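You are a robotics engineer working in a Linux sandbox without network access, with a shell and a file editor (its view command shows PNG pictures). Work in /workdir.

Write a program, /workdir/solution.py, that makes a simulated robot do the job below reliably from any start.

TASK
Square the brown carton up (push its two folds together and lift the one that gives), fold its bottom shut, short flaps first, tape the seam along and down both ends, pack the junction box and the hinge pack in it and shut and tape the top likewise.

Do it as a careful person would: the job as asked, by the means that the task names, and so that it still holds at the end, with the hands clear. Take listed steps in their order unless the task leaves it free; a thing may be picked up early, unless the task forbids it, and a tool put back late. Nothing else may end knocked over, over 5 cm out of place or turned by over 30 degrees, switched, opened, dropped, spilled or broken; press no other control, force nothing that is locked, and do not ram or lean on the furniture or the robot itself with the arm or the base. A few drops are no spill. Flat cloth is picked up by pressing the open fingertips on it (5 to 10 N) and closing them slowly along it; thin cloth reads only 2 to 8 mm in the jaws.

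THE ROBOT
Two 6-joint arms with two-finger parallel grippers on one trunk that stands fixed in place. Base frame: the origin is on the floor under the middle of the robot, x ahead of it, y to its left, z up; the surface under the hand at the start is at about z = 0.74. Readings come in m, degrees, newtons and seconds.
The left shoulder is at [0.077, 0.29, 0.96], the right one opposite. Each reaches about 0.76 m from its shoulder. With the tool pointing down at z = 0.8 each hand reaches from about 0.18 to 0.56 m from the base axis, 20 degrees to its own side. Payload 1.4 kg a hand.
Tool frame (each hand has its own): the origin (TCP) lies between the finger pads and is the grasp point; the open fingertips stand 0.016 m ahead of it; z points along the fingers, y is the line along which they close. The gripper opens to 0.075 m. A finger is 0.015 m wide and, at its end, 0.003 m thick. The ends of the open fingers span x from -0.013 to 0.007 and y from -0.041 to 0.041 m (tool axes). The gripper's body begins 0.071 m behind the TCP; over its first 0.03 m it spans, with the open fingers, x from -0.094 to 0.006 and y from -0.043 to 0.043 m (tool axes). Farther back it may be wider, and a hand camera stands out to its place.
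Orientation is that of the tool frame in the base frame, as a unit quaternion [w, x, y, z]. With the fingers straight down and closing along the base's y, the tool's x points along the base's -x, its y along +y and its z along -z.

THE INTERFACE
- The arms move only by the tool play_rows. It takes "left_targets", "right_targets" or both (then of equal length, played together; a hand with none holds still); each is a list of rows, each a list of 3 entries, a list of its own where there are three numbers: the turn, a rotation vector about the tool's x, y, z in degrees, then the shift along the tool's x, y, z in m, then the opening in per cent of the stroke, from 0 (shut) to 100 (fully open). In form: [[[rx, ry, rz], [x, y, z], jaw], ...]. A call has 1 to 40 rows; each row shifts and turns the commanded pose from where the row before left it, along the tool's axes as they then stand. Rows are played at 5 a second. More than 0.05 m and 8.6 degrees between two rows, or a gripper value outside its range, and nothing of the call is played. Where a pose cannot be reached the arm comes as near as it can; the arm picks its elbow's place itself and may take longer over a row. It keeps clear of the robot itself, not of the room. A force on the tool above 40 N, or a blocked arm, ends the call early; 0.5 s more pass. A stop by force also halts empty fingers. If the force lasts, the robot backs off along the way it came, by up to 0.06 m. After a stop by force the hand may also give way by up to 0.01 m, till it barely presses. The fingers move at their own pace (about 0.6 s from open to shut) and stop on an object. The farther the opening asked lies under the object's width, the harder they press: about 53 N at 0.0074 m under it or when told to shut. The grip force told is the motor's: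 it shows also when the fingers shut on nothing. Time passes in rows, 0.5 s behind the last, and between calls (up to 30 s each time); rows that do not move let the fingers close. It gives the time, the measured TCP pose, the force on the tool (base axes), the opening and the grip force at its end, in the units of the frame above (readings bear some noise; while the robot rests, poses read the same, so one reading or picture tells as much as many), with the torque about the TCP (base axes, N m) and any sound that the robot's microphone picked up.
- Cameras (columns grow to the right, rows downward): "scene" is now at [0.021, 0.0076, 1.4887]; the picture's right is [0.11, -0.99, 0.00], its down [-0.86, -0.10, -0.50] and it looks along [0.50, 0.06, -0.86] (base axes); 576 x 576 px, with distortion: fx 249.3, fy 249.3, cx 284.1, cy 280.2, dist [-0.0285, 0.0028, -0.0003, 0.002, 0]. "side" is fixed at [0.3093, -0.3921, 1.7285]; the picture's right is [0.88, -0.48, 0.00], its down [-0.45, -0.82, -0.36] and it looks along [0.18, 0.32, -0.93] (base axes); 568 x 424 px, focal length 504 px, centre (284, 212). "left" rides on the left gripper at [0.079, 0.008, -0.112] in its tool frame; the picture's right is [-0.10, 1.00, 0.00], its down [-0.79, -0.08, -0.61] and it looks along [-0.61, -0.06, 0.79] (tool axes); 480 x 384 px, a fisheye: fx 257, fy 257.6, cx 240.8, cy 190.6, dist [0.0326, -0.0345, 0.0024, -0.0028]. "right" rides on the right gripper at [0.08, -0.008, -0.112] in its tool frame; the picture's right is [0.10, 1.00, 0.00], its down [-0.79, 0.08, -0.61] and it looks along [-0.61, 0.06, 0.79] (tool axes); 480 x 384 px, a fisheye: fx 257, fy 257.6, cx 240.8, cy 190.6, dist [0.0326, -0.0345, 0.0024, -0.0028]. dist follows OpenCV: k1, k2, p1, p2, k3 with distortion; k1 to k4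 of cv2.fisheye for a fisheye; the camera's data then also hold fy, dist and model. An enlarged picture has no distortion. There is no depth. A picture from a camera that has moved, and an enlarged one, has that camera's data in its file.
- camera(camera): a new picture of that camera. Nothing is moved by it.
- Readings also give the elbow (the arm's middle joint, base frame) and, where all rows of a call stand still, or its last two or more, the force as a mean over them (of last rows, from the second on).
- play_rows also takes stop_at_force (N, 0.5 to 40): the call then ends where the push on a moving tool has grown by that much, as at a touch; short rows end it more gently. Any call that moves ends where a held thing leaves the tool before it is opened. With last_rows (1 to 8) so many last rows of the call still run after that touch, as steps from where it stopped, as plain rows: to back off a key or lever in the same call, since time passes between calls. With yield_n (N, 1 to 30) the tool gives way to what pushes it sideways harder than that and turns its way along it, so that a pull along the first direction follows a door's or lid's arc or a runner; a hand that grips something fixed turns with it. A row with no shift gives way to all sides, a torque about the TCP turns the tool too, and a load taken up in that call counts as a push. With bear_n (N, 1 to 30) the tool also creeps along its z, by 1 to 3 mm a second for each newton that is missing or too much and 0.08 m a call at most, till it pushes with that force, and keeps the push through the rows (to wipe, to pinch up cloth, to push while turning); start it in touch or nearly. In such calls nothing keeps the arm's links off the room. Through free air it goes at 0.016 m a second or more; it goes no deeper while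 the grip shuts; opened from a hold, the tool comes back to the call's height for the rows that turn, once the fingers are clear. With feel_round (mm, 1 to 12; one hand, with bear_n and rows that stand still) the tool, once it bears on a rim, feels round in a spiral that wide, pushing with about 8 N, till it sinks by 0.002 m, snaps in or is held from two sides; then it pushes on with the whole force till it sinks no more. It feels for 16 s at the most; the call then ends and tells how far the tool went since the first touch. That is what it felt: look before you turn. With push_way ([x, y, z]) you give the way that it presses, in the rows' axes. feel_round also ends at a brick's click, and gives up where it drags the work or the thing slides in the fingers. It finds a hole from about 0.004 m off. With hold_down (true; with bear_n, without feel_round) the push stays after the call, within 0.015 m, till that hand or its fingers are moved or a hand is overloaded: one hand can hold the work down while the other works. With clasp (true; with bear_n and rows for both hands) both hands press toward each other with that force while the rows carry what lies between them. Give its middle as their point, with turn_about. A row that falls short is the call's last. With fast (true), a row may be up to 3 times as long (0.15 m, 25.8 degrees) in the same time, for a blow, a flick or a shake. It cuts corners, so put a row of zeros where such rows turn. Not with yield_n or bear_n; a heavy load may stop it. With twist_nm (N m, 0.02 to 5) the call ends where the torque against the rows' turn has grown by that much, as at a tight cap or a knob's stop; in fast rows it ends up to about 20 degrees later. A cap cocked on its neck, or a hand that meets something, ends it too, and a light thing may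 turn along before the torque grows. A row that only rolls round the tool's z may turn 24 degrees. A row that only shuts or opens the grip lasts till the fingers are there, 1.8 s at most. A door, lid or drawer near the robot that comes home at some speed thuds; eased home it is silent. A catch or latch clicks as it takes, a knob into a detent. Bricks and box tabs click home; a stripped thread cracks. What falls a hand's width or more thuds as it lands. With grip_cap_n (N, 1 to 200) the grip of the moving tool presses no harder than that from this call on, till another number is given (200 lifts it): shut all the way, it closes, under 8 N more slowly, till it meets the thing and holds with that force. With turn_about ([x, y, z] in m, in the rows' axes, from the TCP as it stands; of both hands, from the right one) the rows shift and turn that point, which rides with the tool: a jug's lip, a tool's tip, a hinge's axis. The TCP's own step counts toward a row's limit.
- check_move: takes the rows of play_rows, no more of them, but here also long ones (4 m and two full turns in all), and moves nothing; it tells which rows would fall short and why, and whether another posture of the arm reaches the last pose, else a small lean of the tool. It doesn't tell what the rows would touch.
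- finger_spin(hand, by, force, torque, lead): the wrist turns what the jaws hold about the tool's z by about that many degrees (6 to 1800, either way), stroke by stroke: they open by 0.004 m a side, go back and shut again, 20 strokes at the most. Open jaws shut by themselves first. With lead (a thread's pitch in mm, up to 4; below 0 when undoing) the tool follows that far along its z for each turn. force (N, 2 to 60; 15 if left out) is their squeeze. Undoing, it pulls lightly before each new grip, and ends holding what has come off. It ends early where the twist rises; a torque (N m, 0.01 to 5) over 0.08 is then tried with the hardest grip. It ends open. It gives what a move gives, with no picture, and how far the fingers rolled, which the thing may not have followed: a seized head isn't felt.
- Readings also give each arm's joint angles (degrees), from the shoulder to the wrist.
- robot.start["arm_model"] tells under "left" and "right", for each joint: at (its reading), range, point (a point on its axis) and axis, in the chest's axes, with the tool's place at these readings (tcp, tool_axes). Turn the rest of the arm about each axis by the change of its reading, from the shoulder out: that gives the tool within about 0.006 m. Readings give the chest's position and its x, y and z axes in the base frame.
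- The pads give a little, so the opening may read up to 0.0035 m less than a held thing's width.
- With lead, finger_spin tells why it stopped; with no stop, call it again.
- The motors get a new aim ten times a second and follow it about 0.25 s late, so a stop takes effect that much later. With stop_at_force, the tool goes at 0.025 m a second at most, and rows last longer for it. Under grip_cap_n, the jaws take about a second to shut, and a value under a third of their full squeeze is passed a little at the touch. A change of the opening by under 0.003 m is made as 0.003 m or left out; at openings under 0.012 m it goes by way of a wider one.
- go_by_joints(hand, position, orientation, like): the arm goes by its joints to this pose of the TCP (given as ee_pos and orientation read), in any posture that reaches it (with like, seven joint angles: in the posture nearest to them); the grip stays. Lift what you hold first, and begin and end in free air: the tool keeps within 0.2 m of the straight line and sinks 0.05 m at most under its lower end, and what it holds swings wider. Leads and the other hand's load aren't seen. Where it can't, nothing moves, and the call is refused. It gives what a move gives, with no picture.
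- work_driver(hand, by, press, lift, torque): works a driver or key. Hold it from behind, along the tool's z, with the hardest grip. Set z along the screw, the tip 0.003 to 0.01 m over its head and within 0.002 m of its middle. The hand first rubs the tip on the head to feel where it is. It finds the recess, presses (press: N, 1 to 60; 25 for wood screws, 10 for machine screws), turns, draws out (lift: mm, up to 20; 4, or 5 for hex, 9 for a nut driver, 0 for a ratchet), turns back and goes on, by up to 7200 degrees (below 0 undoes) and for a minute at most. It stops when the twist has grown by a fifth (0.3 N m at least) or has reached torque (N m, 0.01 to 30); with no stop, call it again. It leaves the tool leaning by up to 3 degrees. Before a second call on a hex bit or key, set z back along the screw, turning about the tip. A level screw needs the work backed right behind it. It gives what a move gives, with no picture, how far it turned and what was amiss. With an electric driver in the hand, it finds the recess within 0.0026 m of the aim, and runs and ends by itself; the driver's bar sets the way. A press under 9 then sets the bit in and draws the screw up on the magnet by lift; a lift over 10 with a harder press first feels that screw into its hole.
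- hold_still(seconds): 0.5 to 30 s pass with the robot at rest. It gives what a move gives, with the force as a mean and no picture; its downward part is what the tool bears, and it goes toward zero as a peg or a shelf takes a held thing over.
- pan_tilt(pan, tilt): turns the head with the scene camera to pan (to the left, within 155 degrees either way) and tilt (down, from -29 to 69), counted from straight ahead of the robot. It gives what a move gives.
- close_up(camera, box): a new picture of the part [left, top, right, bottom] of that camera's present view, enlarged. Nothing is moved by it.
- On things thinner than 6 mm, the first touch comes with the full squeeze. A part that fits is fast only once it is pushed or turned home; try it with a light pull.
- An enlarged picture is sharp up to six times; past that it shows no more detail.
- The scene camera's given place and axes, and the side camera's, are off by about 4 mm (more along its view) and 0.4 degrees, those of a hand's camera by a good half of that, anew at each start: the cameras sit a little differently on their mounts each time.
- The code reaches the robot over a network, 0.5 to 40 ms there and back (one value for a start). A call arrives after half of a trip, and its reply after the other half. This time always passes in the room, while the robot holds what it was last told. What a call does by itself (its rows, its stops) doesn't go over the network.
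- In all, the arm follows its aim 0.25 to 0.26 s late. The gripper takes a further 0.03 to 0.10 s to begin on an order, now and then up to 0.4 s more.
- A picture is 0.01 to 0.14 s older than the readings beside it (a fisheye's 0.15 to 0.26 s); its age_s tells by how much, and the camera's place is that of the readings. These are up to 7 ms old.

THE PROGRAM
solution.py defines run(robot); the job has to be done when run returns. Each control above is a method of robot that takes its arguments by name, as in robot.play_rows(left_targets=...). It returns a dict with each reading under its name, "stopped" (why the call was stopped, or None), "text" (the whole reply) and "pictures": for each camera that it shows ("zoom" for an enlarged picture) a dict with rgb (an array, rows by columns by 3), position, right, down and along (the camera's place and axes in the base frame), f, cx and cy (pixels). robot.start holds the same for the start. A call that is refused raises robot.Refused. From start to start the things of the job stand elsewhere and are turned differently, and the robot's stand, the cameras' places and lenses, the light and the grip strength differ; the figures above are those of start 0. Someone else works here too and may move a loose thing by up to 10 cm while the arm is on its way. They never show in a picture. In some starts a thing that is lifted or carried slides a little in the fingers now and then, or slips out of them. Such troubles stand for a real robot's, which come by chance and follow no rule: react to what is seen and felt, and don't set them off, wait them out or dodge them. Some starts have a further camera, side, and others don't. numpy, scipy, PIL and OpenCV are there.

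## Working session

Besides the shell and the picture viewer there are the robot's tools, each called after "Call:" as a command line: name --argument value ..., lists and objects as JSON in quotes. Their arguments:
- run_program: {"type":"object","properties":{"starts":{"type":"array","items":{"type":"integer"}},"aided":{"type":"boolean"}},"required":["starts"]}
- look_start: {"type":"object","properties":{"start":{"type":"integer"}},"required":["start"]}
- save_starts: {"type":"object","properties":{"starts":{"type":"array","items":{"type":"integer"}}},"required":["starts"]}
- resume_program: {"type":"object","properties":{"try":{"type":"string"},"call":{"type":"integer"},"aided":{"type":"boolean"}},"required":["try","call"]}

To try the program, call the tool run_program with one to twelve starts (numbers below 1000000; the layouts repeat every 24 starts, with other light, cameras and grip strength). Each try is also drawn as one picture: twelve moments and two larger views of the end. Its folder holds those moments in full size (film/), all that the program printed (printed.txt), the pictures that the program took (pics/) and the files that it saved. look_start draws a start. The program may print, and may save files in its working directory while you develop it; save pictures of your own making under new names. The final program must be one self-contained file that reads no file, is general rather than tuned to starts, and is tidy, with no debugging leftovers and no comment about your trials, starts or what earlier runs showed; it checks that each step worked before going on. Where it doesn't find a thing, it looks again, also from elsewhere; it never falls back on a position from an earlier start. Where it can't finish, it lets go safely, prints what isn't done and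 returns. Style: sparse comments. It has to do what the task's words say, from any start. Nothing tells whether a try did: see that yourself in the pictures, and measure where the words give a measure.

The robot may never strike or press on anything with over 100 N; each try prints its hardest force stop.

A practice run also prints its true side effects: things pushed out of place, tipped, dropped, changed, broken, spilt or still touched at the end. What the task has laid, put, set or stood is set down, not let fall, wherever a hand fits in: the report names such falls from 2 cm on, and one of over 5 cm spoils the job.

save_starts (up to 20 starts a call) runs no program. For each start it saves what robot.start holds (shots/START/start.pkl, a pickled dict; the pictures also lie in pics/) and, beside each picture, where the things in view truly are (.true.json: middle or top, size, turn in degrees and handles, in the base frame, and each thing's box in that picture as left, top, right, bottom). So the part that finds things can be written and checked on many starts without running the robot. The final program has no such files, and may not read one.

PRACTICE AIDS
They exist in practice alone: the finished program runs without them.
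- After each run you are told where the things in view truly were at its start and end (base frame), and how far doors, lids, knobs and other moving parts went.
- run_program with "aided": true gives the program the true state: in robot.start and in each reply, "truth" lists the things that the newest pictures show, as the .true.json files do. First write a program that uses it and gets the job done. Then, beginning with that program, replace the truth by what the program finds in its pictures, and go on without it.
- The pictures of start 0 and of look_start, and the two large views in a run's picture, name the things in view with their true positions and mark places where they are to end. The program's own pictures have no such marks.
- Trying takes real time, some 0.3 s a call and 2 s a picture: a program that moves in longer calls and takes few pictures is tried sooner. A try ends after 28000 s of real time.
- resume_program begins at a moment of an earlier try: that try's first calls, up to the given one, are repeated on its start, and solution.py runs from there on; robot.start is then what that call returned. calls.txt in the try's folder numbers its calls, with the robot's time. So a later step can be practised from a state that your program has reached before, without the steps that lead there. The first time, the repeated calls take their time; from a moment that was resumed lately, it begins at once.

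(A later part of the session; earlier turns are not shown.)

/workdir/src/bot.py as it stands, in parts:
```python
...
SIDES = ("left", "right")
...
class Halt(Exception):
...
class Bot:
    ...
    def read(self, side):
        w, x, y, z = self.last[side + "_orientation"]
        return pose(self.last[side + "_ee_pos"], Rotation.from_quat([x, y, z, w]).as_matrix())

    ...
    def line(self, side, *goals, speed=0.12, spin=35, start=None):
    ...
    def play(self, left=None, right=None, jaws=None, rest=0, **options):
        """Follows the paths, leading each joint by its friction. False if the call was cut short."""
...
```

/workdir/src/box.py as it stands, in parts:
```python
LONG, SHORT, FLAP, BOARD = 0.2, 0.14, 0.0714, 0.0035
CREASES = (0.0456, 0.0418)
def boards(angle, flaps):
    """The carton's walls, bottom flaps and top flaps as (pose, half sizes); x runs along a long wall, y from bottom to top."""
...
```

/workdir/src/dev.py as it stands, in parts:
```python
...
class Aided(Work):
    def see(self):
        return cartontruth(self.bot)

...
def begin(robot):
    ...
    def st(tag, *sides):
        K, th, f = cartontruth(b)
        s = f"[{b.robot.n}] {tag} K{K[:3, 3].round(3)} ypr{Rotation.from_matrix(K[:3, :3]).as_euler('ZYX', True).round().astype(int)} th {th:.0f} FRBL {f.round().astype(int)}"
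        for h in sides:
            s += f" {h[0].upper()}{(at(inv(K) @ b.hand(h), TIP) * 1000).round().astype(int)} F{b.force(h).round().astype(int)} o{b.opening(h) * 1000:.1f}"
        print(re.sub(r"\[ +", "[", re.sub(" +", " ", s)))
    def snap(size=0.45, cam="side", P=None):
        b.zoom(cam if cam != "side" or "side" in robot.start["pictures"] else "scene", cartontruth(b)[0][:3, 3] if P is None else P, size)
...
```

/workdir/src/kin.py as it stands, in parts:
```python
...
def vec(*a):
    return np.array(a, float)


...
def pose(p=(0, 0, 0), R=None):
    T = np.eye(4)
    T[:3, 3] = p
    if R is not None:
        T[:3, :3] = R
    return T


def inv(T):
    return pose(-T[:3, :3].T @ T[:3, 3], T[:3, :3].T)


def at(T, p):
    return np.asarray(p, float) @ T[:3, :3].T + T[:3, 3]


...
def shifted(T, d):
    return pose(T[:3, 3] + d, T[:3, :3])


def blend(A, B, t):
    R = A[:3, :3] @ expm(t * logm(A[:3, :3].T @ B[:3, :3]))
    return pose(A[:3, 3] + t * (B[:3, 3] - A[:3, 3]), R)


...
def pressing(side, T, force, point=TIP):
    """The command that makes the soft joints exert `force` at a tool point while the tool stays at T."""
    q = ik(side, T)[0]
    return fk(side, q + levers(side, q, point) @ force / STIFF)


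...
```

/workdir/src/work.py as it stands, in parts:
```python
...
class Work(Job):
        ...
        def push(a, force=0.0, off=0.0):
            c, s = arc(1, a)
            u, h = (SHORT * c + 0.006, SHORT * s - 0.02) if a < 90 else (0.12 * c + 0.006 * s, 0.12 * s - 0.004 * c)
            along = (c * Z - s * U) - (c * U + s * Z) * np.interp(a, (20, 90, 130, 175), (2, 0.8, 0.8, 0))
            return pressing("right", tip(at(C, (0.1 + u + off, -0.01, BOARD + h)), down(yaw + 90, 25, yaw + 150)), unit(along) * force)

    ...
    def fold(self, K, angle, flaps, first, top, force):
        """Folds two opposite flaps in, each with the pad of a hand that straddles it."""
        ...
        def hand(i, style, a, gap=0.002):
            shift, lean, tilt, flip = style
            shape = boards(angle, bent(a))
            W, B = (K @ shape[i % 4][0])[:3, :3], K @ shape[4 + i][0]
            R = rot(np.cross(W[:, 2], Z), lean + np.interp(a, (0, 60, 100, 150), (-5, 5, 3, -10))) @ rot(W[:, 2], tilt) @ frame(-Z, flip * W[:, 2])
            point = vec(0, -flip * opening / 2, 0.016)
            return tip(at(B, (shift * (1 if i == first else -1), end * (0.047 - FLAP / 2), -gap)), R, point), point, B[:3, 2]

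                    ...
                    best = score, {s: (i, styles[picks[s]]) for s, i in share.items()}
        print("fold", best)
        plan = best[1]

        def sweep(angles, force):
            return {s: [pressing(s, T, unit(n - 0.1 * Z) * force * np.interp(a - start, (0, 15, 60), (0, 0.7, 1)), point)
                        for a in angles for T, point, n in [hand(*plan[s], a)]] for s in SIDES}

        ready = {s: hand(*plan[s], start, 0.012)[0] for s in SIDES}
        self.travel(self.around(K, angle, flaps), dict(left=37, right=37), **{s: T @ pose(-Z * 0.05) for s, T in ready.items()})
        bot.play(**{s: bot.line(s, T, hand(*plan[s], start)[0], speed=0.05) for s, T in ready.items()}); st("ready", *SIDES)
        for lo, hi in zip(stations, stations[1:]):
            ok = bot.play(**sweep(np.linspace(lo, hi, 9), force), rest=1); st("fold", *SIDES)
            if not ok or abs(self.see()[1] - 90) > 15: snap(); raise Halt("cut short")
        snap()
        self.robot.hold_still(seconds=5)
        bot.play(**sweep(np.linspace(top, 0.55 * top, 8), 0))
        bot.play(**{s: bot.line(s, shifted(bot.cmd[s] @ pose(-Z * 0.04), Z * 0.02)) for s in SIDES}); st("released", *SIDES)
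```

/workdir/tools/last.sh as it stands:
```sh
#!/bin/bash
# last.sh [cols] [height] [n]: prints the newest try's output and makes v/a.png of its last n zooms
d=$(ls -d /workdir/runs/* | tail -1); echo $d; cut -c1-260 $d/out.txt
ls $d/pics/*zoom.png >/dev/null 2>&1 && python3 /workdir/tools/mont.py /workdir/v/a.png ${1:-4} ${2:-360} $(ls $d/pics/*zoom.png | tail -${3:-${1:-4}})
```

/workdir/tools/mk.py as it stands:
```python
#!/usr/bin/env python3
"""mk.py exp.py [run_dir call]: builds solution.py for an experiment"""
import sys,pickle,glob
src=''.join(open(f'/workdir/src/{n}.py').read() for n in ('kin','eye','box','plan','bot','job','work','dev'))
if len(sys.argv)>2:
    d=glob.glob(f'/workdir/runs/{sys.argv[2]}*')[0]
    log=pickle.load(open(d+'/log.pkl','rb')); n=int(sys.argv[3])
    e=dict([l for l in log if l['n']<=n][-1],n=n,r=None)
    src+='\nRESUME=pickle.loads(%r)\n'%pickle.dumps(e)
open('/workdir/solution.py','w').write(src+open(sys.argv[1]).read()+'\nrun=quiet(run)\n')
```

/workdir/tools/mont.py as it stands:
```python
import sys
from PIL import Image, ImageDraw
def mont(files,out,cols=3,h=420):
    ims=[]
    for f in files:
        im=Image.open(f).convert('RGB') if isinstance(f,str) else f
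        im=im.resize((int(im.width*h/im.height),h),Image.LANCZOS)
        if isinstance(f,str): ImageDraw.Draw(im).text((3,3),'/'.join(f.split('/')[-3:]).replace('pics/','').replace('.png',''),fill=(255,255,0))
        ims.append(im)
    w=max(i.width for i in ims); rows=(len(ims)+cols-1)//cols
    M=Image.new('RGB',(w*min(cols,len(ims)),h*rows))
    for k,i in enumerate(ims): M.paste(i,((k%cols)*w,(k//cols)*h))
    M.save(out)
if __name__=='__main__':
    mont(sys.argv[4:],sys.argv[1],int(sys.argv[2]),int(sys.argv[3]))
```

Call:
resume_program --try "057_start10" --call 98 --aided true

```text
start 10: the program ran to its end; ended at 271 s after 20 calls; force stops 0; side effects: none; picture: runs/060_start10/film.png
truly, at the start (base frame, m): brown carton middle [0.485, -0.015, 0.75], turned -84.0 degrees; junction box middle [0.399, 0.188, 0.769], turned -84.0 degrees; brown carton inside top [0.446, -0.019, 0.822], turned -84.0 degrees; hinge pack middle [0.544, 0.283, 0.765], turned 23.0 degrees; brown carton right bottom flap middle [0.425, -0.192, 0.753], turned to -0.0 degrees (shut 90.0, open 0.0); red tape gun middle [0.555, -0.399, 0.777], turned 6.0 degrees; brown carton back bottom flap middle [0.418, -0.162, 0.759], turned to 0.0 degrees (shut 90.0, open 0.0); brown carton back wall middle [0.499, -0.154, 0.759], turned to 178.0 degrees (shut 90.0, open 0.0)
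truly, at the end (base frame, m): brown carton middle [0.313, -0.038, 0.865], turned -90.0 degrees; junction box middle [0.392, 0.347, 0.769], turned -85.0 degrees; brown carton inside top [0.385, -0.038, 0.904], turned -90.0 degrees; hinge pack middle [0.544, 0.283, 0.765], turned 23.0 degrees; brown carton back bottom flap middle [0.458, -0.034, 0.946], turned to -1.4 degrees (shut 90.0, open 0.0); brown carton front bottom flap middle [0.341, -0.038, 0.932], turned to 52.4 degrees (shut 90.0, open 0.0); brown carton left bottom flap middle [0.386, 0.03, 0.908], turned to 87.0 degrees (shut 90.0, open 0.0); brown carton right bottom flap middle [0.384, -0.103, 0.9], turned to 100.0 degrees (shut 90.0, open 0.0); brown carton back wall middle [0.457, -0.034, 0.865], turned to 88.5 degrees (shut 90.0, open 0.0); brown carton right wall middle [0.385, -0.138, 0.865], turned to 91.5 degrees (shut 90.0, open 0.0); brown carton left wall middle [0.385, 0.066, 0.865], turned to 91.5 degrees (shut 90.0, open 0.0); brown carton right top flap middle [0.385, -0.137, 0.787], turned to 1.1 degrees (shut 90.0, open 0.0); brown carton back top flap middle [0.458, -0.034, 0.784], turned to -1.4 degrees (shut 90.0, open 0.0); brown carton left top flap middle [0.385, 0.067, 0.787], turned to -1.2 degrees (shut 90.0, open 0.0); brown carton front top flap middle [0.314, -0.038, 0.784], turned to 1.4 degrees (shut 90.0, open 0.0); red tape gun middle [0.555, -0.399, 0.777], turned 6.0 degrees
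truly, parts that move: brown carton right bottom flap turns from 90 (shut) to 0 (open) degrees: -0 at the start, -0 to 166.2 on the way, 100 at the end; brown carton back bottom flap turns from 90 (shut) to 0 (open) degrees: 0 at the start, -6.3 to 9.6 on the way, -1.4 at the end; brown carton back wall turns from 90 (shut) to 0 (open) degrees: 178 at the start, 87.4 to 178 on the way, 88.5 at the end; brown carton left bottom flap turns from 90 (shut) to 0 (open) degrees: 78.7 at the start, 78.7 to 144.6 on the way, 87 at the end; brown carton front bottom flap turns from 90 (shut) to 0 (open) degrees: -1.5 at the start, -1.5 to 90.4 on the way, 52.4 at the end; brown carton right wall turns from 90 (shut) to 0 (open) degrees: 87.2 at the start, 87.2 to 92.6 on the way, 91.5 at the end; brown carton left wall turns from 90 (shut) to 0 (open) degrees: 87.2 at the start, 87.2 to 92.6 on the way, 91.5 at the end; brown carton right top flap turns from 90 (shut) to 0 (open) degrees: 1.1 at the start, 1.1 to 1.1 on the way, 1.1 at the end
```

```bash
cd /workdir && tools/last.sh 3 400 3
```

```text
/workdir/runs/060_start10
fold (np.float64(0.150511367153701), {'left': (3, (-0.022, 30, 0, -1)), 'right': (1, (-0.022, 10, -16, 1))})
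[100] ready K[0.439 -0.052 0.865] ypr[-96 0 -90] th 87 FRBL [-2 90 -6 79 1 1 1 -1] L[-41 -63 -26] F[-1 0 2] o28.2 R[46 -56 -17] F[0 0 2] o27.5
[101] fold K[0.438 -0.051 0.865] ypr[-96 0 -90] th 87 FRBL [-2 124 -6 116 2 1 1 -1] L[-45 -31 -24] F[-4 0 0] o27.8 R[52 -27 -19] F[0 0 0] o27.5
[102] fold K[0.438 -0.051 0.865] ypr[-96 0 -90] th 87 FRBL [-2 149 -6 136 2 1 1 -1] L[-54 -17 -23] F[-4 -1 2] o27.8 R[64 -12 -20] F[-2 0 2] o27.5
[103] fold K[0.438 -0.051 0.865] ypr[-96 0 -90] th 87 FRBL [-2 166 -6 145 2 1 1 -1] L[-60 -11 -23] F[3 -7 6] o27.2 R[76 -2 -21] F[2 5 6] o27.2
[108] released K[0.438 -0.051 0.865] ypr[-96 0 -90] th 87 FRBL [-2 100 -6 87 2 1 1 -1] L[-63 -101 -20] F[-3 0 -2] o28.2 R[53 -109 -27] F[0 1 -2] o27.5
fold (np.float64(0.46977088448302845), {'left': (0, (0, 30, -40, 1)), 'right': (2, (0, 30, -64, 1))})
!! limit right -4.5 [  5.  58. -59.  93. -67. -65.]
[110] ready K[0.429 -0.044 0.865] ypr[-86 0 -90] th 88 FRBL [0 100 -5 87 1 1 1 -1] L[-6 -96 -59] F[-2 2 -1] o28.2 R[27 -88 74] F[7 -1 0] o27.5
[111] fold K[0.428 -0.051 0.865] ypr[-90 0 -90] th 92 FRBL [26 100 8 87 1 1 1 -1] L[-9 -92 -39] F[-8 2 7] o28.5 R[16 -88 63] F[12 -1 3] o28.2
[112] fold K[0.423 -0.051 0.865] ypr[-90 0 -90] th 93 FRBL [79 100 10 88 4 1 -3 -1] L[-5 -66 -16] F[-4 0 7] o28.2 R[15 -83 63] F[7 -2 9] o28.2
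[113] fold K[0.417 -0.051 0.864] ypr[-90 0 -90] th 93 FRBL [90 100 10 90 9 1 -7 -1] L[-10 -56 2] F[-4 4 13] o27.5 R[18 -78 65] F[4 -3 11] o28.2
!! stopped stopped in row 5 (right hand): the held thing left the tool; the commanded pose is now the measured one
[117] released K[0.385 -0.038 0.865] ypr[-90 0 -90] th 92 FRBL [52 100 -1 87 1 1 -1 -1] L[-19 -109 27] F[0 -1 -2] o28.2 R[61 -111 82] F[-5 1 -2] o27.5
```

View /workdir/v/a.png

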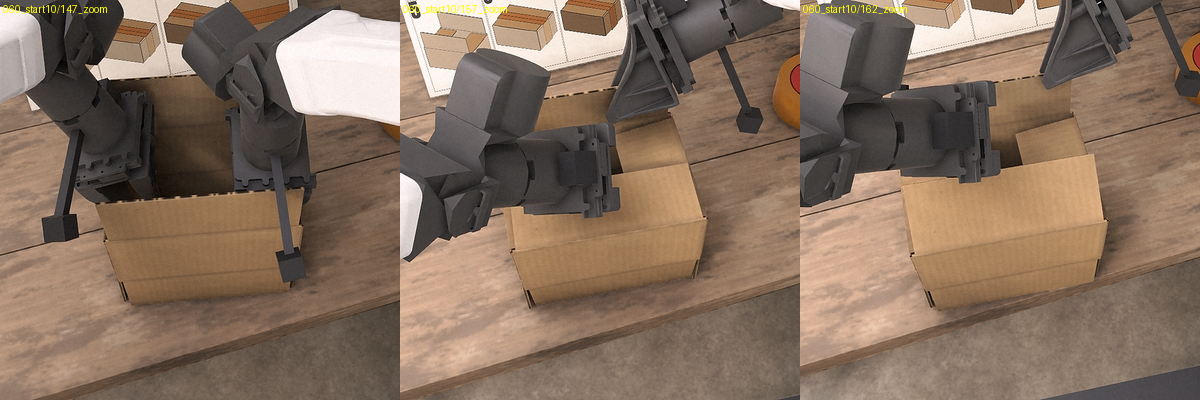

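```bash
cd /workdir && python3 - <<'E'
s=open('src/work.py').read()
a=s.index("        def sweep(angles, force):"); b=s.index("        ready = {s: hand(")
s=s[:a]+'''        def push(s, a, force):
            T, point, _ = hand(*plan[s], a)
            return pressing(s, T, hand(*plan[s], np.interp(a, (0, 20, 70, 90, 150), (0, 0, 55, 88, 125)))[2] * force, point)

        def felt():
            spots = {s: at(inv(K @ boards(angle, flaps)[i % 4][0]) @ bot.hand(s), hand(i, style, 0)[1]) for s, (i, style) in plan.items()}
            spots = {s: vec(p[2], end * p[1] - CREASES[first % 2] - 0.002) for s, p in spots.items()}
            both = np.degrees(np.arctan2(*sum(spots.values())))
            return {s: both if both < 50 else np.degrees(np.arctan2(*p)) for s, p in spots.items()}

'''+s[b:]
a=s.index("        for lo, hi in zip(stations, stations[1:]):"); b=s.index("        bot.play(**{s: bot.line(s, shifted(bot.cmd[s] @ pose(-Z * 0.04)")
s=s[:a]+'''        now, forces = dict.fromkeys(SIDES, start), dict.fromkeys(SIDES, force / 2)
        for _ in range(24):
            aims = {s: min(now[s] + 12, min(now.values()) + 20, top) for s in SIDES}
            ok = bot.play(**{s: [blend(bot.cmd[s], push(s, aims[s], forces[s]), t) for t in (0.5, 1)] for s in SIDES})
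            now = felt(); st(f"fold {[round(v) for v in now.values()]} {[round(float(v), 1) for v in forces.values()]}", *SIDES)
            forces = {s: np.clip(forces[s] + np.clip((aims[s] - now[s]) / 5, -1, 2), 1, 2 * force) for s in SIDES}
            if not ok or abs(self.see()[1] - 90) > 15: snap(); raise Halt("cut short")
            if min(now.values()) > top - 4:
                break
        snap()
        self.robot.hold_still(seconds=4)
        bot.play(**{s: [push(s, top * (1 - 0.45 * t), forces[s] * max(0, 0.6 - t)) for t in np.linspace(0.1, 1, 8)] for s in SIDES})
'''+s[b:]
s=s.replace("end * (0.047 - FLAP / 2), -gap)), R, point)","end * ((0.055, 0.05)[first % 2] - FLAP / 2), -gap)), R, point)")
s=s.replace("point = vec(0, -flip * opening / 2, 0.016)","point = vec(0.006 * np.clip(-3 * R[2, 0], 0, 1), -flip * opening / 2, 0.016)")
s=s.replace("**{s: T @ pose(-Z * 0.05) for s, T in ready.items()})","**{s: shifted(T, Z * 0.035) for s, T in ready.items()})")
s=s.replace("shifted(bot.cmd[s] @ pose(-Z * 0.04), Z * 0.02)","shifted(bot.cmd[s], Z * 0.03)")
open('src/work.py','w').write(s)
E
cat > exp/e34.py <<'E'

def run(robot):
    b,j=begin(robot)
    j.fold(*j.see(),0,90,7)
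    snap()
E
python3 tools/mk.py exp/e34.py 060 108
```

```text
(no output)
```

Call:
resume_program --try "060_start10" --call 108 --aided true

```text
start 10: the program ran to its end; ended at 262 s after 21 calls; force stops 0; side effects: none; picture: runs/061_start10/film.png
truly, at the start (base frame, m): brown carton middle [0.485, -0.015, 0.75], turned -84.0 degrees; junction box middle [0.399, 0.188, 0.769], turned -84.0 degrees; brown carton inside top [0.446, -0.019, 0.822], turned -84.0 degrees; hinge pack middle [0.544, 0.283, 0.765], turned 23.0 degrees; brown carton right bottom flap middle [0.425, -0.192, 0.753], turned to -0.0 degrees (shut 90.0, open 0.0); red tape gun middle [0.555, -0.399, 0.777], turned 6.0 degrees; brown carton back bottom flap middle [0.418, -0.162, 0.759], turned to 0.0 degrees (shut 90.0, open 0.0); brown carton back wall middle [0.499, -0.154, 0.759], turned to 178.0 degrees (shut 90.0, open 0.0)
truly, at the end (base frame, m): brown carton middle [0.29, -0.019, 0.865], turned -104.0 degrees; junction box middle [0.392, 0.347, 0.769], turned -85.0 degrees; brown carton inside top [0.359, -0.036, 0.904], turned -104.0 degrees; hinge pack middle [0.544, 0.283, 0.765], turned 23.0 degrees; brown carton back bottom flap middle [0.44, -0.06, 0.944], turned to -18.9 degrees (shut 90.0, open 0.0); brown carton left bottom flap middle [0.374, 0.026, 0.908], turned to 87.0 degrees (shut 90.0, open 0.0); brown carton front bottom flap middle [0.298, -0.021, 0.945], turned to 13.8 degrees (shut 90.0, open 0.0); brown carton back wall middle [0.428, -0.057, 0.865], turned to 91.7 degrees (shut 90.0, open 0.0); brown carton right bottom flap middle [0.344, -0.103, 0.9], turned to 100.0 degrees (shut 90.0, open 0.0); brown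 carton left wall middle [0.383, 0.061, 0.865], turned to 88.3 degrees (shut 90.0, open 0.0); brown carton right wall middle [0.335, -0.137, 0.865], turned to 88.3 degrees (shut 90.0, open 0.0); brown carton back top flap middle [0.428, -0.057, 0.784], turned to 0.4 degrees (shut 90.0, open 0.0); brown carton left top flap middle [0.383, 0.062, 0.787], turned to -1.2 degrees (shut 90.0, open 0.0); brown carton front top flap middle [0.29, -0.02, 0.784], turned to 1.2 degrees (shut 90.0, open 0.0); brown carton right top flap middle [0.335, -0.136, 0.787], turned to 1.1 degrees (shut 90.0, open 0.0); leaflet middle [0.829, -0.04, 0.881], turned -84.0 degrees
truly, parts that move: brown carton right bottom flap turns from 90 (shut) to 0 (open) degrees: -0 at the start, -0 to 166.2 on the way, 100 at the end; brown carton back bottom flap turns from 90 (shut) to 0 (open) degrees: 0 at the start, -37.2 to 22.6 on the way, -18.9 at the end; brown carton back wall turns from 90 (shut) to 0 (open) degrees: 178 at the start, 90.1 to 178 on the way, 91.7 at the end; brown carton left bottom flap turns from 90 (shut) to 0 (open) degrees: 78.7 at the start, 78.7 to 144.6 on the way, 87 at the end; brown carton front bottom flap turns from 90 (shut) to 0 (open) degrees: -1.5 at the start, -1.5 to 38.6 on the way, 13.8 at the end; brown carton right wall turns from 90 (shut) to 0 (open) degrees: 87.2 at the start, 87.2 to 89.9 on the way, 88.3 at the end; brown carton left wall turns from 90 (shut) to 0 (open) degrees: 87.2 at the start, 87.2 to 89.9 on the way, 88.3 at the end; brown carton right top flap turns from 90 (shut) to 0 (open) degrees: 1.1 at the start, 1.1 to 1.1 on the way, 1.1 at the end
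```

```bash
cd /workdir && tools/last.sh 2 400 2
```

```text
/workdir/runs/061_start10
fold (np.float64(0.17832621162154996), {'left': (0, (-0.022, 30, -64, 1)), 'right': (2, (-0.022, 30, -64, 1))})
!! limit right -4.3 [ 12.  55. -59.  78. -66. -45.]
[110] ready K[0.431 -0.051 0.865] ypr[-96 0 -90] th 87 FRBL [-1 100 -6 87 2 1 0 -1] L[-21 -110 -63] F[-3 -1 0] o28.2 R[-20 -104 76] F[6 1 2] o27.5
[111] fold [7, 7] [3.5, 3.5] K[0.426 -0.052 0.865] ypr[-97 0 -90] th 88 FRBL [10 100 4 87 2 1 0 -1] L[-23 -109 -47] F[-8 1 0] o28.5 R[-20 -103 65] F[11 -2 0] o28.2
[112] fold [11, 11] [3.3, 3.3] K[0.428 -0.056 0.865] ypr[-97 0 -90] th 89 FRBL [13 100 8 87 1 1 1 -1] L[-23 -109 -44] F[-9 2 0] o28.5 R[-24 -103 61] F[9 -2 1] o28.2
[113] fold [16, 16] [4.9, 4.9] K[0.428 -0.057 0.865] ypr[-97 0 -90] th 89 FRBL [17 100 12 87 1 1 1 -1] L[-24 -108 -40] F[-10 3 1] o28.5 R[-24 -102 58] F[12 -1 0] o28.2
[114] fold [24, 24] [6.3, 6.3] K[0.422 -0.057 0.865] ypr[-99 0 -90] th 89 FRBL [29 100 15 87 2 1 0 -1] L[-24 -104 -29] F[-9 1 1] o28.5 R[-24 -102 56] F[13 -2 3] o28.2
[115] fold [33, 33] [7.0, 7.0] K[0.422 -0.056 0.865] ypr[-99 0 -90] th 89 FRBL [39 100 23 87 2 1 0 -1] L[-24 -99 -22] F[-7 1 4] o28.5 R[-25 -100 51] F[11 -3 4] o28.2
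[116] fold [60, 62] [7.7, 7.7] K[0.363 -0.026 0.873] ypr[-108 0 -97] th 88 FRBL [19 100 0 87 1 1 -2 -1] L[-38 -97 61] F[-3 1 3] o27.8 R[-21 -93 68] F[8 0 4] o28.2
[117] fold [83, 74] [6.7, 6.7] K[0.359 -0.026 0.871] ypr[-110 0 -97] th 88 FRBL [20 100 -9 87 1 1 7 -1] L[-37 -69 65] F[-1 1 7] o28.2 R[-19 -80 74] F[7 0 11] o28.2
[118] fold [114, 74] [5.7, 6.7] K[0.36 -0.027 0.865] ypr[-109 0 -93] th 88 FRBL [16 100 -13 102 1 1 15 -1] L[-29 -41 58] F[2 0 6] o28.2 R[-20 -81 79] F[2 0 14] o28.2
[119] fold [120, 75] [4.7, 8.7] K[0.357 -0.026 0.866] ypr[-109 0 -93] th 88 FRBL [15 100 -16 108 1 1 13 -1] L[-29 -36 58] F[0 1 0] o28.2 R[-20 -79 80] F[2 2 18] o28.2
[120] fold [119, 75] [3.7, 10.7] K[0.356 -0.026 0.867] ypr[-110 0 -93] th 88 FRBL [15 100 -15 107 1 1 12 -1] L[-28 -37 58] F[-2 2 1] o27.8 R[-20 -79 81] F[2 0 20] o28.2
[121] fold [118, 77] [2.7, 12.7] K[0.356 -0.026 0.867] ypr[-110 0 -93] th 88 FRBL [15 100 -15 107 1 1 11 -1] L[-28 -37 58] F[-2 1 0] o27.8 R[-19 -77 79] F[4 0 20] o28.2
[122] fold [115, 82] [1.7, 14.0] K[0.356 -0.027 0.868] ypr[-110 0 -94] th 89 FRBL [14 100 -30 104 1 1 10 -1] L[-27 -40 59] F[-2 4 0] o27.8 R[-21 -69 98] F[5 0 20] o28.8
[123] fold [114, 89] [1.0, 14.0] K[0.354 -0.027 0.868] ypr[-112 0 -93] th 90 FRBL [13 100 -37 104 1 1 6 -1] L[-30 -40 59] F[-1 4 0] o27.8 R[-23 -63 105] F[6 -1 22] o29.4
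[128] released K[0.359 -0.036 0.865] ypr[-104 0 -90] th 88 FRBL [14 100 -19 87 1 1 0 -1] L[-19 -125 55] F[0 0 -2] o28.2 R[-23 -123 101] F[-2 0 -1] o27.5
```

View /workdir/v/a.png

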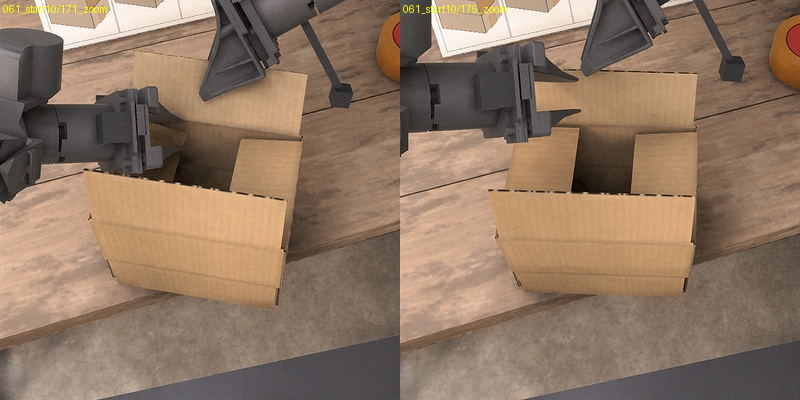

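```bash
cd /workdir; ls; ls exp | tail -50; wc -l src/*.py; ls runs | tail -8
```

```text
exp
pics
runs
shots
solution.py
src
start0
tools
v
e1.py
e10.py
e11.py
e12.py
e13.py
e14.py
e15.py
e16.py
e17.py
e18.py
e19.py
e2.py
e20.py
e21.py
e22.py
e23.py
e24.py
e25.py
e26.py
e27.py
e28.py
e29.py
e3.py
e30.py
e31.py
e32.py
e33.py
e34.py
e4.py
e5.py
e6.py
e7.py
e8.py
e9.py
  118 src/bot.py
   20 src/box.py
  172 src/dev.py
  113 src/eye.py
   49 src/job.py
  144 src/kin.py
   81 src/plan.py
  220 src/work.py
  917 total
054_start10
055_start10
056_start10
057_start10
058_start10
059_start10
060_start10
061_start10
```

```bash
cd /workdir; cat src/kin.py src/box.py src/plan.py src/bot.py
```

```text
import numpy as np
import cv2
from scipy.spatial.transform import Rotation
from scipy.optimize import least_squares

X, Y, Z = np.eye(3)
BASE = {"left": np.array([0.06, 0.3, 0.96]), "right": np.array([0.06, -0.3, 0.96])}
UPPER, FORE, FORE_BEND, WRIST = 0.264, np.hypot(0.245, 0.06), np.arctan2(0.06, 0.245), 0.074
REACH = UPPER + FORE - 0.006
TCP = np.array([0.044, 0.0, 0.1663])
LOW = np.radians([-148, -88, -66, -88, -88, -118])
HIGH = np.radians([148, 118, 85, 88, 88, 118])
FLANGE = np.array([[0.0, 0, 1], [0, 1, 0], [-1, 0, 0]])


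def vec(*a):
    return np.array(a, float)


def unit(v):
    v = np.asarray(v, float)
    return v / np.linalg.norm(v)


def expm(w):
    return cv2.Rodrigues(np.asarray(w, float))[0]


def logm(R):
    return Rotation.from_matrix(R).as_rotvec()


def rot(axis, deg):
    return expm(unit(axis) * np.radians(deg))


def pose(p=(0, 0, 0), R=None):
    T = np.eye(4)
    T[:3, 3] = p
    if R is not None:
        T[:3, :3] = R
    return T


def inv(T):
    return pose(-T[:3, :3].T @ T[:3, 3], T[:3, :3].T)


def at(T, p):
    return np.asarray(p, float) @ T[:3, :3].T + T[:3, 3]


def heading(v):
    return np.degrees(np.arctan2(v[1], v[0]))


def shifted(T, d):
    return pose(T[:3, 3] + d, T[:3, :3])


def blend(A, B, t):
    R = A[:3, :3] @ expm(t * logm(A[:3, :3].T @ B[:3, :3]))
    return pose(A[:3, 3] + t * (B[:3, 3] - A[:3, 3]), R)


def frame(z, y):
    z = unit(z)
    x = unit(np.cross(y, z))
    return np.column_stack([x, np.cross(z, x), z])


def wrap(deg, period=360):
    return (deg + period / 2) % period - period / 2


def chain(side, q):
    """Joint origins, joint axes and the tool pose at joint angles q."""
    R = expm(Z * q[0])
    p = BASE[side]
    points, axes = [p], [Z]
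    for step, axis, angle in (((0.02, 0, 0), Y, q[1]), ((0, 0, UPPER), Y, q[2]), ((0.245, 0, 0.06), Y, q[3]),
                              ((WRIST, 0, 0), -Z, q[4]), ((0, 0, 0), X, q[5])):
        p = p + R @ step
        points.append(p)
        axes.append(R @ axis)
        R = R @ expm(axis * angle)
    R = R @ FLANGE
    return np.array(points), np.array(axes), pose(p + R @ TCP, R)


def fk(side, q):
    return chain(side, q)[2]


def ik(side, T):
    """Elbow-up joint angles for tool poses, and their least distance from a limit in degrees."""
    w = T[..., :3, 3] - T[..., :3, :3] @ TCP - BASE[side]
    yaw = np.arctan2(w[..., 1], w[..., 0])
    R, c, s = T[..., :3, :3] @ FLANGE.T, np.cos(yaw)[..., None], np.sin(yaw)[..., None]
    ahead, aside = c * R[..., 0, :] + s * R[..., 1, :], c * R[..., 1, :] - s * R[..., 0, :]
    pitch = (np.arctan2(-R[..., 2, 0], ahead[..., 0]) + np.pi / 2) % (2 * np.pi) - np.pi / 2
    swing = -np.arcsin(np.clip(aside[..., 0], -1, 1))
    roll = np.arctan2(-aside[..., 2], aside[..., 1])
    r = np.hypot(w[..., 0], w[..., 1]) - 0.02 - WRIST * np.cos(pitch)
    h = w[..., 2] + WRIST * np.sin(pitch)
    d = np.hypot(r, h)
    elbow = np.arccos(np.clip((np.minimum(d, REACH) ** 2 - UPPER ** 2 - FORE ** 2) / (2 * UPPER * FORE), -1, 1))
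    q2 = np.arctan2(r, h) - np.arctan2(FORE * np.sin(elbow), UPPER + FORE * np.cos(elbow))
    q3 = elbow + FORE_BEND - np.pi / 2
    q = np.stack([yaw, q2, q3, pitch - q2 - q3, swing, roll], -1)
    off_trunk = np.maximum(BASE[side][0] + (r + 0.02) * np.cos(yaw) - 0.2, h - 0.02)
    return q, np.minimum(np.degrees(np.minimum(q - LOW, HIGH - q)).min(-1), np.minimum(REACH - d, off_trunk) * 500)


STIFF = vec(75, 75, 75, 9, 9, 9)
TIP = vec(0, 0, 0.016)


def tip(p, R, point=TIP):
    return pose(p - R @ point, R)


def levers(side, q, point):
    points, axes, T = chain(side, q)
    return np.cross(axes, at(T, point) - points)


def pressing(side, T, force, point=TIP):
    """The command that makes the soft joints exert `force` at a tool point while the tool stays at T."""
    q = ik(side, T)[0]
    return fk(side, q + levers(side, q, point) @ force / STIFF)


def droop(q):
    return vec(0, 0, 0, 0.018 * np.cos(q[1:4].sum()), 0, 0)


def down(yaw=0, lean=0, toward=None):
    """The tool pointing down, its camera toward the robot at yaw 0, then leaned toward a heading."""
    return rot(rot(Z, yaw if toward is None else toward) @ Y, -lean) @ rot(Z, yaw) @ frame(-Z, Y)


def arc(radius, deg):
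    return radius * np.cos(np.radians(deg)), radius * np.sin(np.radians(deg))


LONG, SHORT, FLAP, BOARD = 0.2, 0.14, 0.0714, 0.0035
CREASES = (0.0456, 0.0418)


def boards(angle, flaps):
    """The carton's walls, bottom flaps and top flaps as (pose, half sizes); x runs along a long wall, y from bottom to top."""
    c, s = arc(SHORT, angle)
    a, b = vec(-LONG / 2, 0, -SHORT / 2), vec(LONG / 2, 0, -SHORT / 2)
    ring = [a, b, b + vec(c, 0, s), a + vec(c, 0, s), a]
    walls, lids = [], []
    for i in range(4):
        along = unit(ring[i + 1] - ring[i])
        W = pose((ring[i] + ring[i + 1]) / 2, frame(np.cross(along, Y), Y)) @ pose(-Z * BOARD / 2)
        walls.append((W, vec((LONG, SHORT)[i % 2] / 2, CREASES[i % 2], BOARD / 2)))
    for i, bend in enumerate(flaps):
        (W, half), end = walls[i % 4], 1 if i > 3 else -1
        lids.append((W @ pose(Y * end * half[1], rot(X, end * bend)) @ pose(Y * end * FLAP / 2), vec(half[0] - 0.003, FLAP / 2, BOARD / 2)))
    return walls + lids
ATTITUDES = np.array([down(yaw, lean, toward) for lean in range(0, 95, 10)
                      for toward in np.linspace(-180, 180, 1 + round(30 * np.sin(np.radians(lean))), endpoint=False)
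                      for yaw in range(-180, 180, 15)])


def hull(opening):
    """Points on the hand in tool axes, and the room that each should have."""
    points = []
    for s in (-1, 1):
        for d in (0.012, 0.027, 0.042, 0.058, 0.074):
            points += [(x, s * (opening / 2 + 0.003 + 0.31 * d), 0.016 - d) for x in np.linspace(0.006, -0.004 - 1.23 * d, 2 + int(d / 0.018))]
        points += [(x, s * y, z) for x in (-0.094, -0.06, -0.027, 0.006) for y in (0.015, 0.043) for z in (-0.073, -0.097)]
        points += [(x, s * 0.018, z) for x in (0.035, 0.068, 0.1) for z in (-0.107, -0.137)]
    points += [(x - 0.044, y, z) for x, y in zip(*arc(0.034, np.arange(0, 360, 60))) for z in (-0.13, -0.165, -0.195)]
    points = np.array(points)
    return points, np.minimum(0.22 * np.hypot(points[:, 0], points[:, 2] - 0.016), 0.02)


def distance(points, solids):
    least = np.full(points.shape[:-1], np.inf)
    for P, half in solids:
        d = abs(at(inv(P), points)) - half
        least = np.minimum(least, np.linalg.norm(np.maximum(d, 0), axis=-1) + np.minimum(d.max(-1), 0))
    return least


def room(T, solids, opening=0.0):
    """The hand's clearance at poses T; 1 is ample, 0 is a touch."""
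    points, need = hull(opening)
    return (distance(points @ np.swapaxes(T[..., :3, :3], -1, -2) + T[..., None, :3, 3], solids) / need).min(-1)


def ease(side, T, solids, opening=0.0):
    score = ik(side, T)[1] / 18
    fine = score > 0
    score[fine] = np.minimum(score[fine], room(T[fine], solids, opening))
    return score


def tips(p, R, point=TIP):
    T = np.tile(np.eye(4), (len(R), 1, 1))
    T[:, :3, :3], T[:, :3, 3] = R, p - R @ point
    return T


def attitude(side, stations, opening=0.0, like=None, among=ATTITUDES):
    """The one attitude of the tool that best serves all (tip place, solids) stations."""
    score = np.full(len(among), 1.0)
    for p, _ in stations:
        score = np.minimum(score, ik(side, tips(p, among))[1] / 18)
    for p, solids in stations:
        fine = score > min(0.3, score.max() - 0.01)
        score[fine] = np.minimum(score[fine], room(tips(p, among[fine]), solids, opening))
        score[~fine] -= 9
    best = np.argmax(score + (0 if like is None else 0.1 * np.einsum("nij,ij->n", among, like)))
    return among[best], score[best]


def body(T, opening=0.0):
    """The hand as solids."""
    parts = (((-0.012, 0, -0.002), (0.018, opening / 2 + 0.008, 0.016)), ((-0.034, 0, -0.038), (0.04, opening / 2 + 0.02, 0.02)),
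             ((-0.044, 0, -0.08), (0.05, max(0.043, opening / 2 + 0.026), 0.022)), ((-0.044, 0, -0.15), (0.034, 0.036, 0.05)), ((0.045, 0, -0.122), (0.055, 0.018, 0.016)))
    return [(T @ pose(p), vec(*half)) for p, half in parts]


def pair(paths, scores, opening=0.0, tries=40):
    """The best left and right path, with the hands clear of each other."""
    left, right = (np.argsort(-scores[s])[:tries * k] for s, k in (("left", 1), ("right", 8)))
    points = hull(opening)[0] @ np.swapaxes(paths["right"][right][..., :3, :3], -1, -2) + paths["right"][right][..., None, :3, 3]
    best = -np.inf, None
    for i in left:
        if scores["left"][i] <= best[0]:
            break
        gap = np.min([distance(points[:, k], body(T, opening)).min(-1) for k, T in enumerate(paths["left"][i])], 0)
        wrists = np.linalg.norm((paths["right"][right] - paths["left"][i]) @ np.r_[-TCP, 1], axis=-1).min(-1) - 0.145
        score = np.minimum(np.minimum(scores["right"][right], np.minimum(gap, wrists) / 0.02), scores["left"][i])
        if score.max() > best[0]:
            best = score.max(), dict(left=i, right=right[score.argmax()])
    return best




import re
SIDES = ("left", "right")
FRICTION = np.radians([0.3, 0.85, 0.85, 1.1, 0.75, 1.0])


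class Halt(Exception):
    pass


class Bot:
    def __init__(self, robot):
        self.robot = robot
        self.last = robot.start
        self.offset = {s: np.zeros(6) for s in SIDES}
        self.cmd = {s: self.hand(s) for s in SIDES}
        self.sent = {s: self.read(s) for s in SIDES}
        self.drag = {s: np.zeros(6) for s in SIDES}
        self.jaw = {s: 100.0 for s in SIDES}
        self.load = {s: (0.0, TIP) for s in SIDES}

    def read(self, side):
        w, x, y, z = self.last[side + "_orientation"]
        return pose(self.last[side + "_ee_pos"], Rotation.from_quat([x, y, z, w]).as_matrix())

    def hand(self, side):
        q = ik(side, self.read(side))[0]
        return fk(side, q + self.offset[side] + droop(q))

    def opening(self, side):
        return self.last[side + "_opening"]

    def force(self, side):
        return vec(*self.last.get(side + "_mean force", self.last[side + "_force"]))

    def line(self, side, *goals, speed=0.12, spin=35, start=None):
        path, A = [], self.cmd[side] if start is None else start
        for B in goals:
            n = int(np.ceil(max(np.linalg.norm(B[:3, 3] - A[:3, 3]) / (0.2 * speed),
                                np.degrees(np.linalg.norm(logm(A[:3, :3].T @ B[:3, :3]))) / (0.2 * spin), 1)))
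            path += [blend(A, B, (i + 1) / n) for i in range(n)]
            A = B
        return path

    def swing(self, side, B, start=None):
        A = self.cmd[side] if start is None else start
        qa, qb = ik(side, A)[0], ik(side, B)[0]
        for n in range(1, 200):
            path = [A] + [fk(side, qa + (qb - qa) * (i + 1) / n) for i in range(n - 1)] + [B]
            steps = [inv(P) @ Q for P, Q in zip(path, path[1:])]
            if all(np.linalg.norm(D[:3, 3]) < 0.04 and np.linalg.norm(logm(D[:3, :3])) < 0.13 for D in steps):
                break
        return path[1:]

    def play(self, left=None, right=None, jaws=None, rest=0, **options):
        """Follows the paths, leading each joint by its friction. False if the call was cut short."""
        paths = {s: list(p) for s, p in zip(SIDES, (left, right)) if p is not None}
        for s, value in (jaws or {}).items():
            self.jaw[s] = float(value)
            paths.setdefault(s, [self.cmd[s]])
        state = {s: (self.cmd[s], self.sent[s], self.drag[s]) for s in paths}
        rows = []
        for i in range(max(map(len, paths.values())) + rest):
            new, parts = {}, 1
            for s, (aim, sent, drag) in state.items():
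                T = paths[s][min(i, len(paths[s]) - 1)]
                q, margin = ik(s, T)
                if margin < 0 and i == len(paths[s]) - 1:
                    print("!! limit", s, round(margin, 1), np.degrees(q).round(0))
                drag = np.clip(drag + (q - ik(s, aim)[0]) / 0.003, -1, 1)
                sag = levers(s, q, self.load[s][1])[:, 2] * self.load[s][0] / STIFF
                new[s] = T, fk(s, np.clip(q - self.offset[s] - droop(q) + sag + FRICTION * drag, LOW + 0.01, HIGH - 0.01)), drag
                D = inv(sent) @ new[s][1]
                parts = max(parts, int(np.linalg.norm(D[:3, 3]) / 0.049) + 1, int(np.linalg.norm(logm(D[:3, :3])) / 0.148) + 1)
            rows += [{s: (blend(state[s][0], new[s][0], k / parts), blend(state[s][1], new[s][1], k / parts), new[s][2]) for s in paths}
                     for k in range(1, parts + 1)]
            state = new
        for first in range(0, len(rows), 40):
            chunk, args = rows[first:first + 40], {}
            for s in paths:
                sent = [self.sent[s]] + [row[s][1] for row in chunk]
                steps = [inv(P) @ Q for P, Q in zip(sent, sent[1:])]
                args[s + "_targets"] = [[np.degrees(logm(D[:3, :3])).tolist(), D[:3, 3].tolist(), self.jaw[s]] for D in steps]
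            self.last = self.robot.play_rows(**args, **options)
            why = self.last["stopped"] or next((v for k, v in self.last.items() if "out of reach" in k), "")
            row = re.search(r"row (\d+)", why)
            for s in paths:
                self.cmd[s], self.sent[s], self.drag[s] = chunk[int(row.group(1)) - 1 if row else -1][s]
            if "now the measured" in why:
                for s in SIDES:
                    self.cmd[s], self.sent[s] = self.hand(s), self.read(s)
                    self.drag[s] = np.zeros(6)
            self.after()
            if why:
                print("!! stopped", why)
                return False
        return True

    def home(self, side, T):
        x, y, z, w = Rotation.from_matrix(T[:3, :3]).as_quat()
        self.last = self.robot.go_by_joints(hand=side, position=T[:3, 3].tolist(), orientation=[w, x, y, z])
        self.cmd[side], self.sent[side], self.drag[side] = T, T, np.zeros(6)
        self.after()

    def after(self):
        pass

    def go(self, side, *goals, jaw=None, speed=0.12, spin=35, **options):
        return self.play(**{side: self.line(side, *goals, speed=speed, spin=spin)}, jaws=None if jaw is None else {side: jaw}, **options)

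    def grip(self, side, jaw, **options):
        return self.play(jaws={side: jaw}, rest=2, **options)

    def settle(self, side, goal, rounds=2):
        for _ in range(rounds):
            error = ik(side, goal)[0] - ik(side, self.hand(side))[0]
            self.go(side, fk(side, ik(side, self.cmd[side])[0] + error), rest=1)
```

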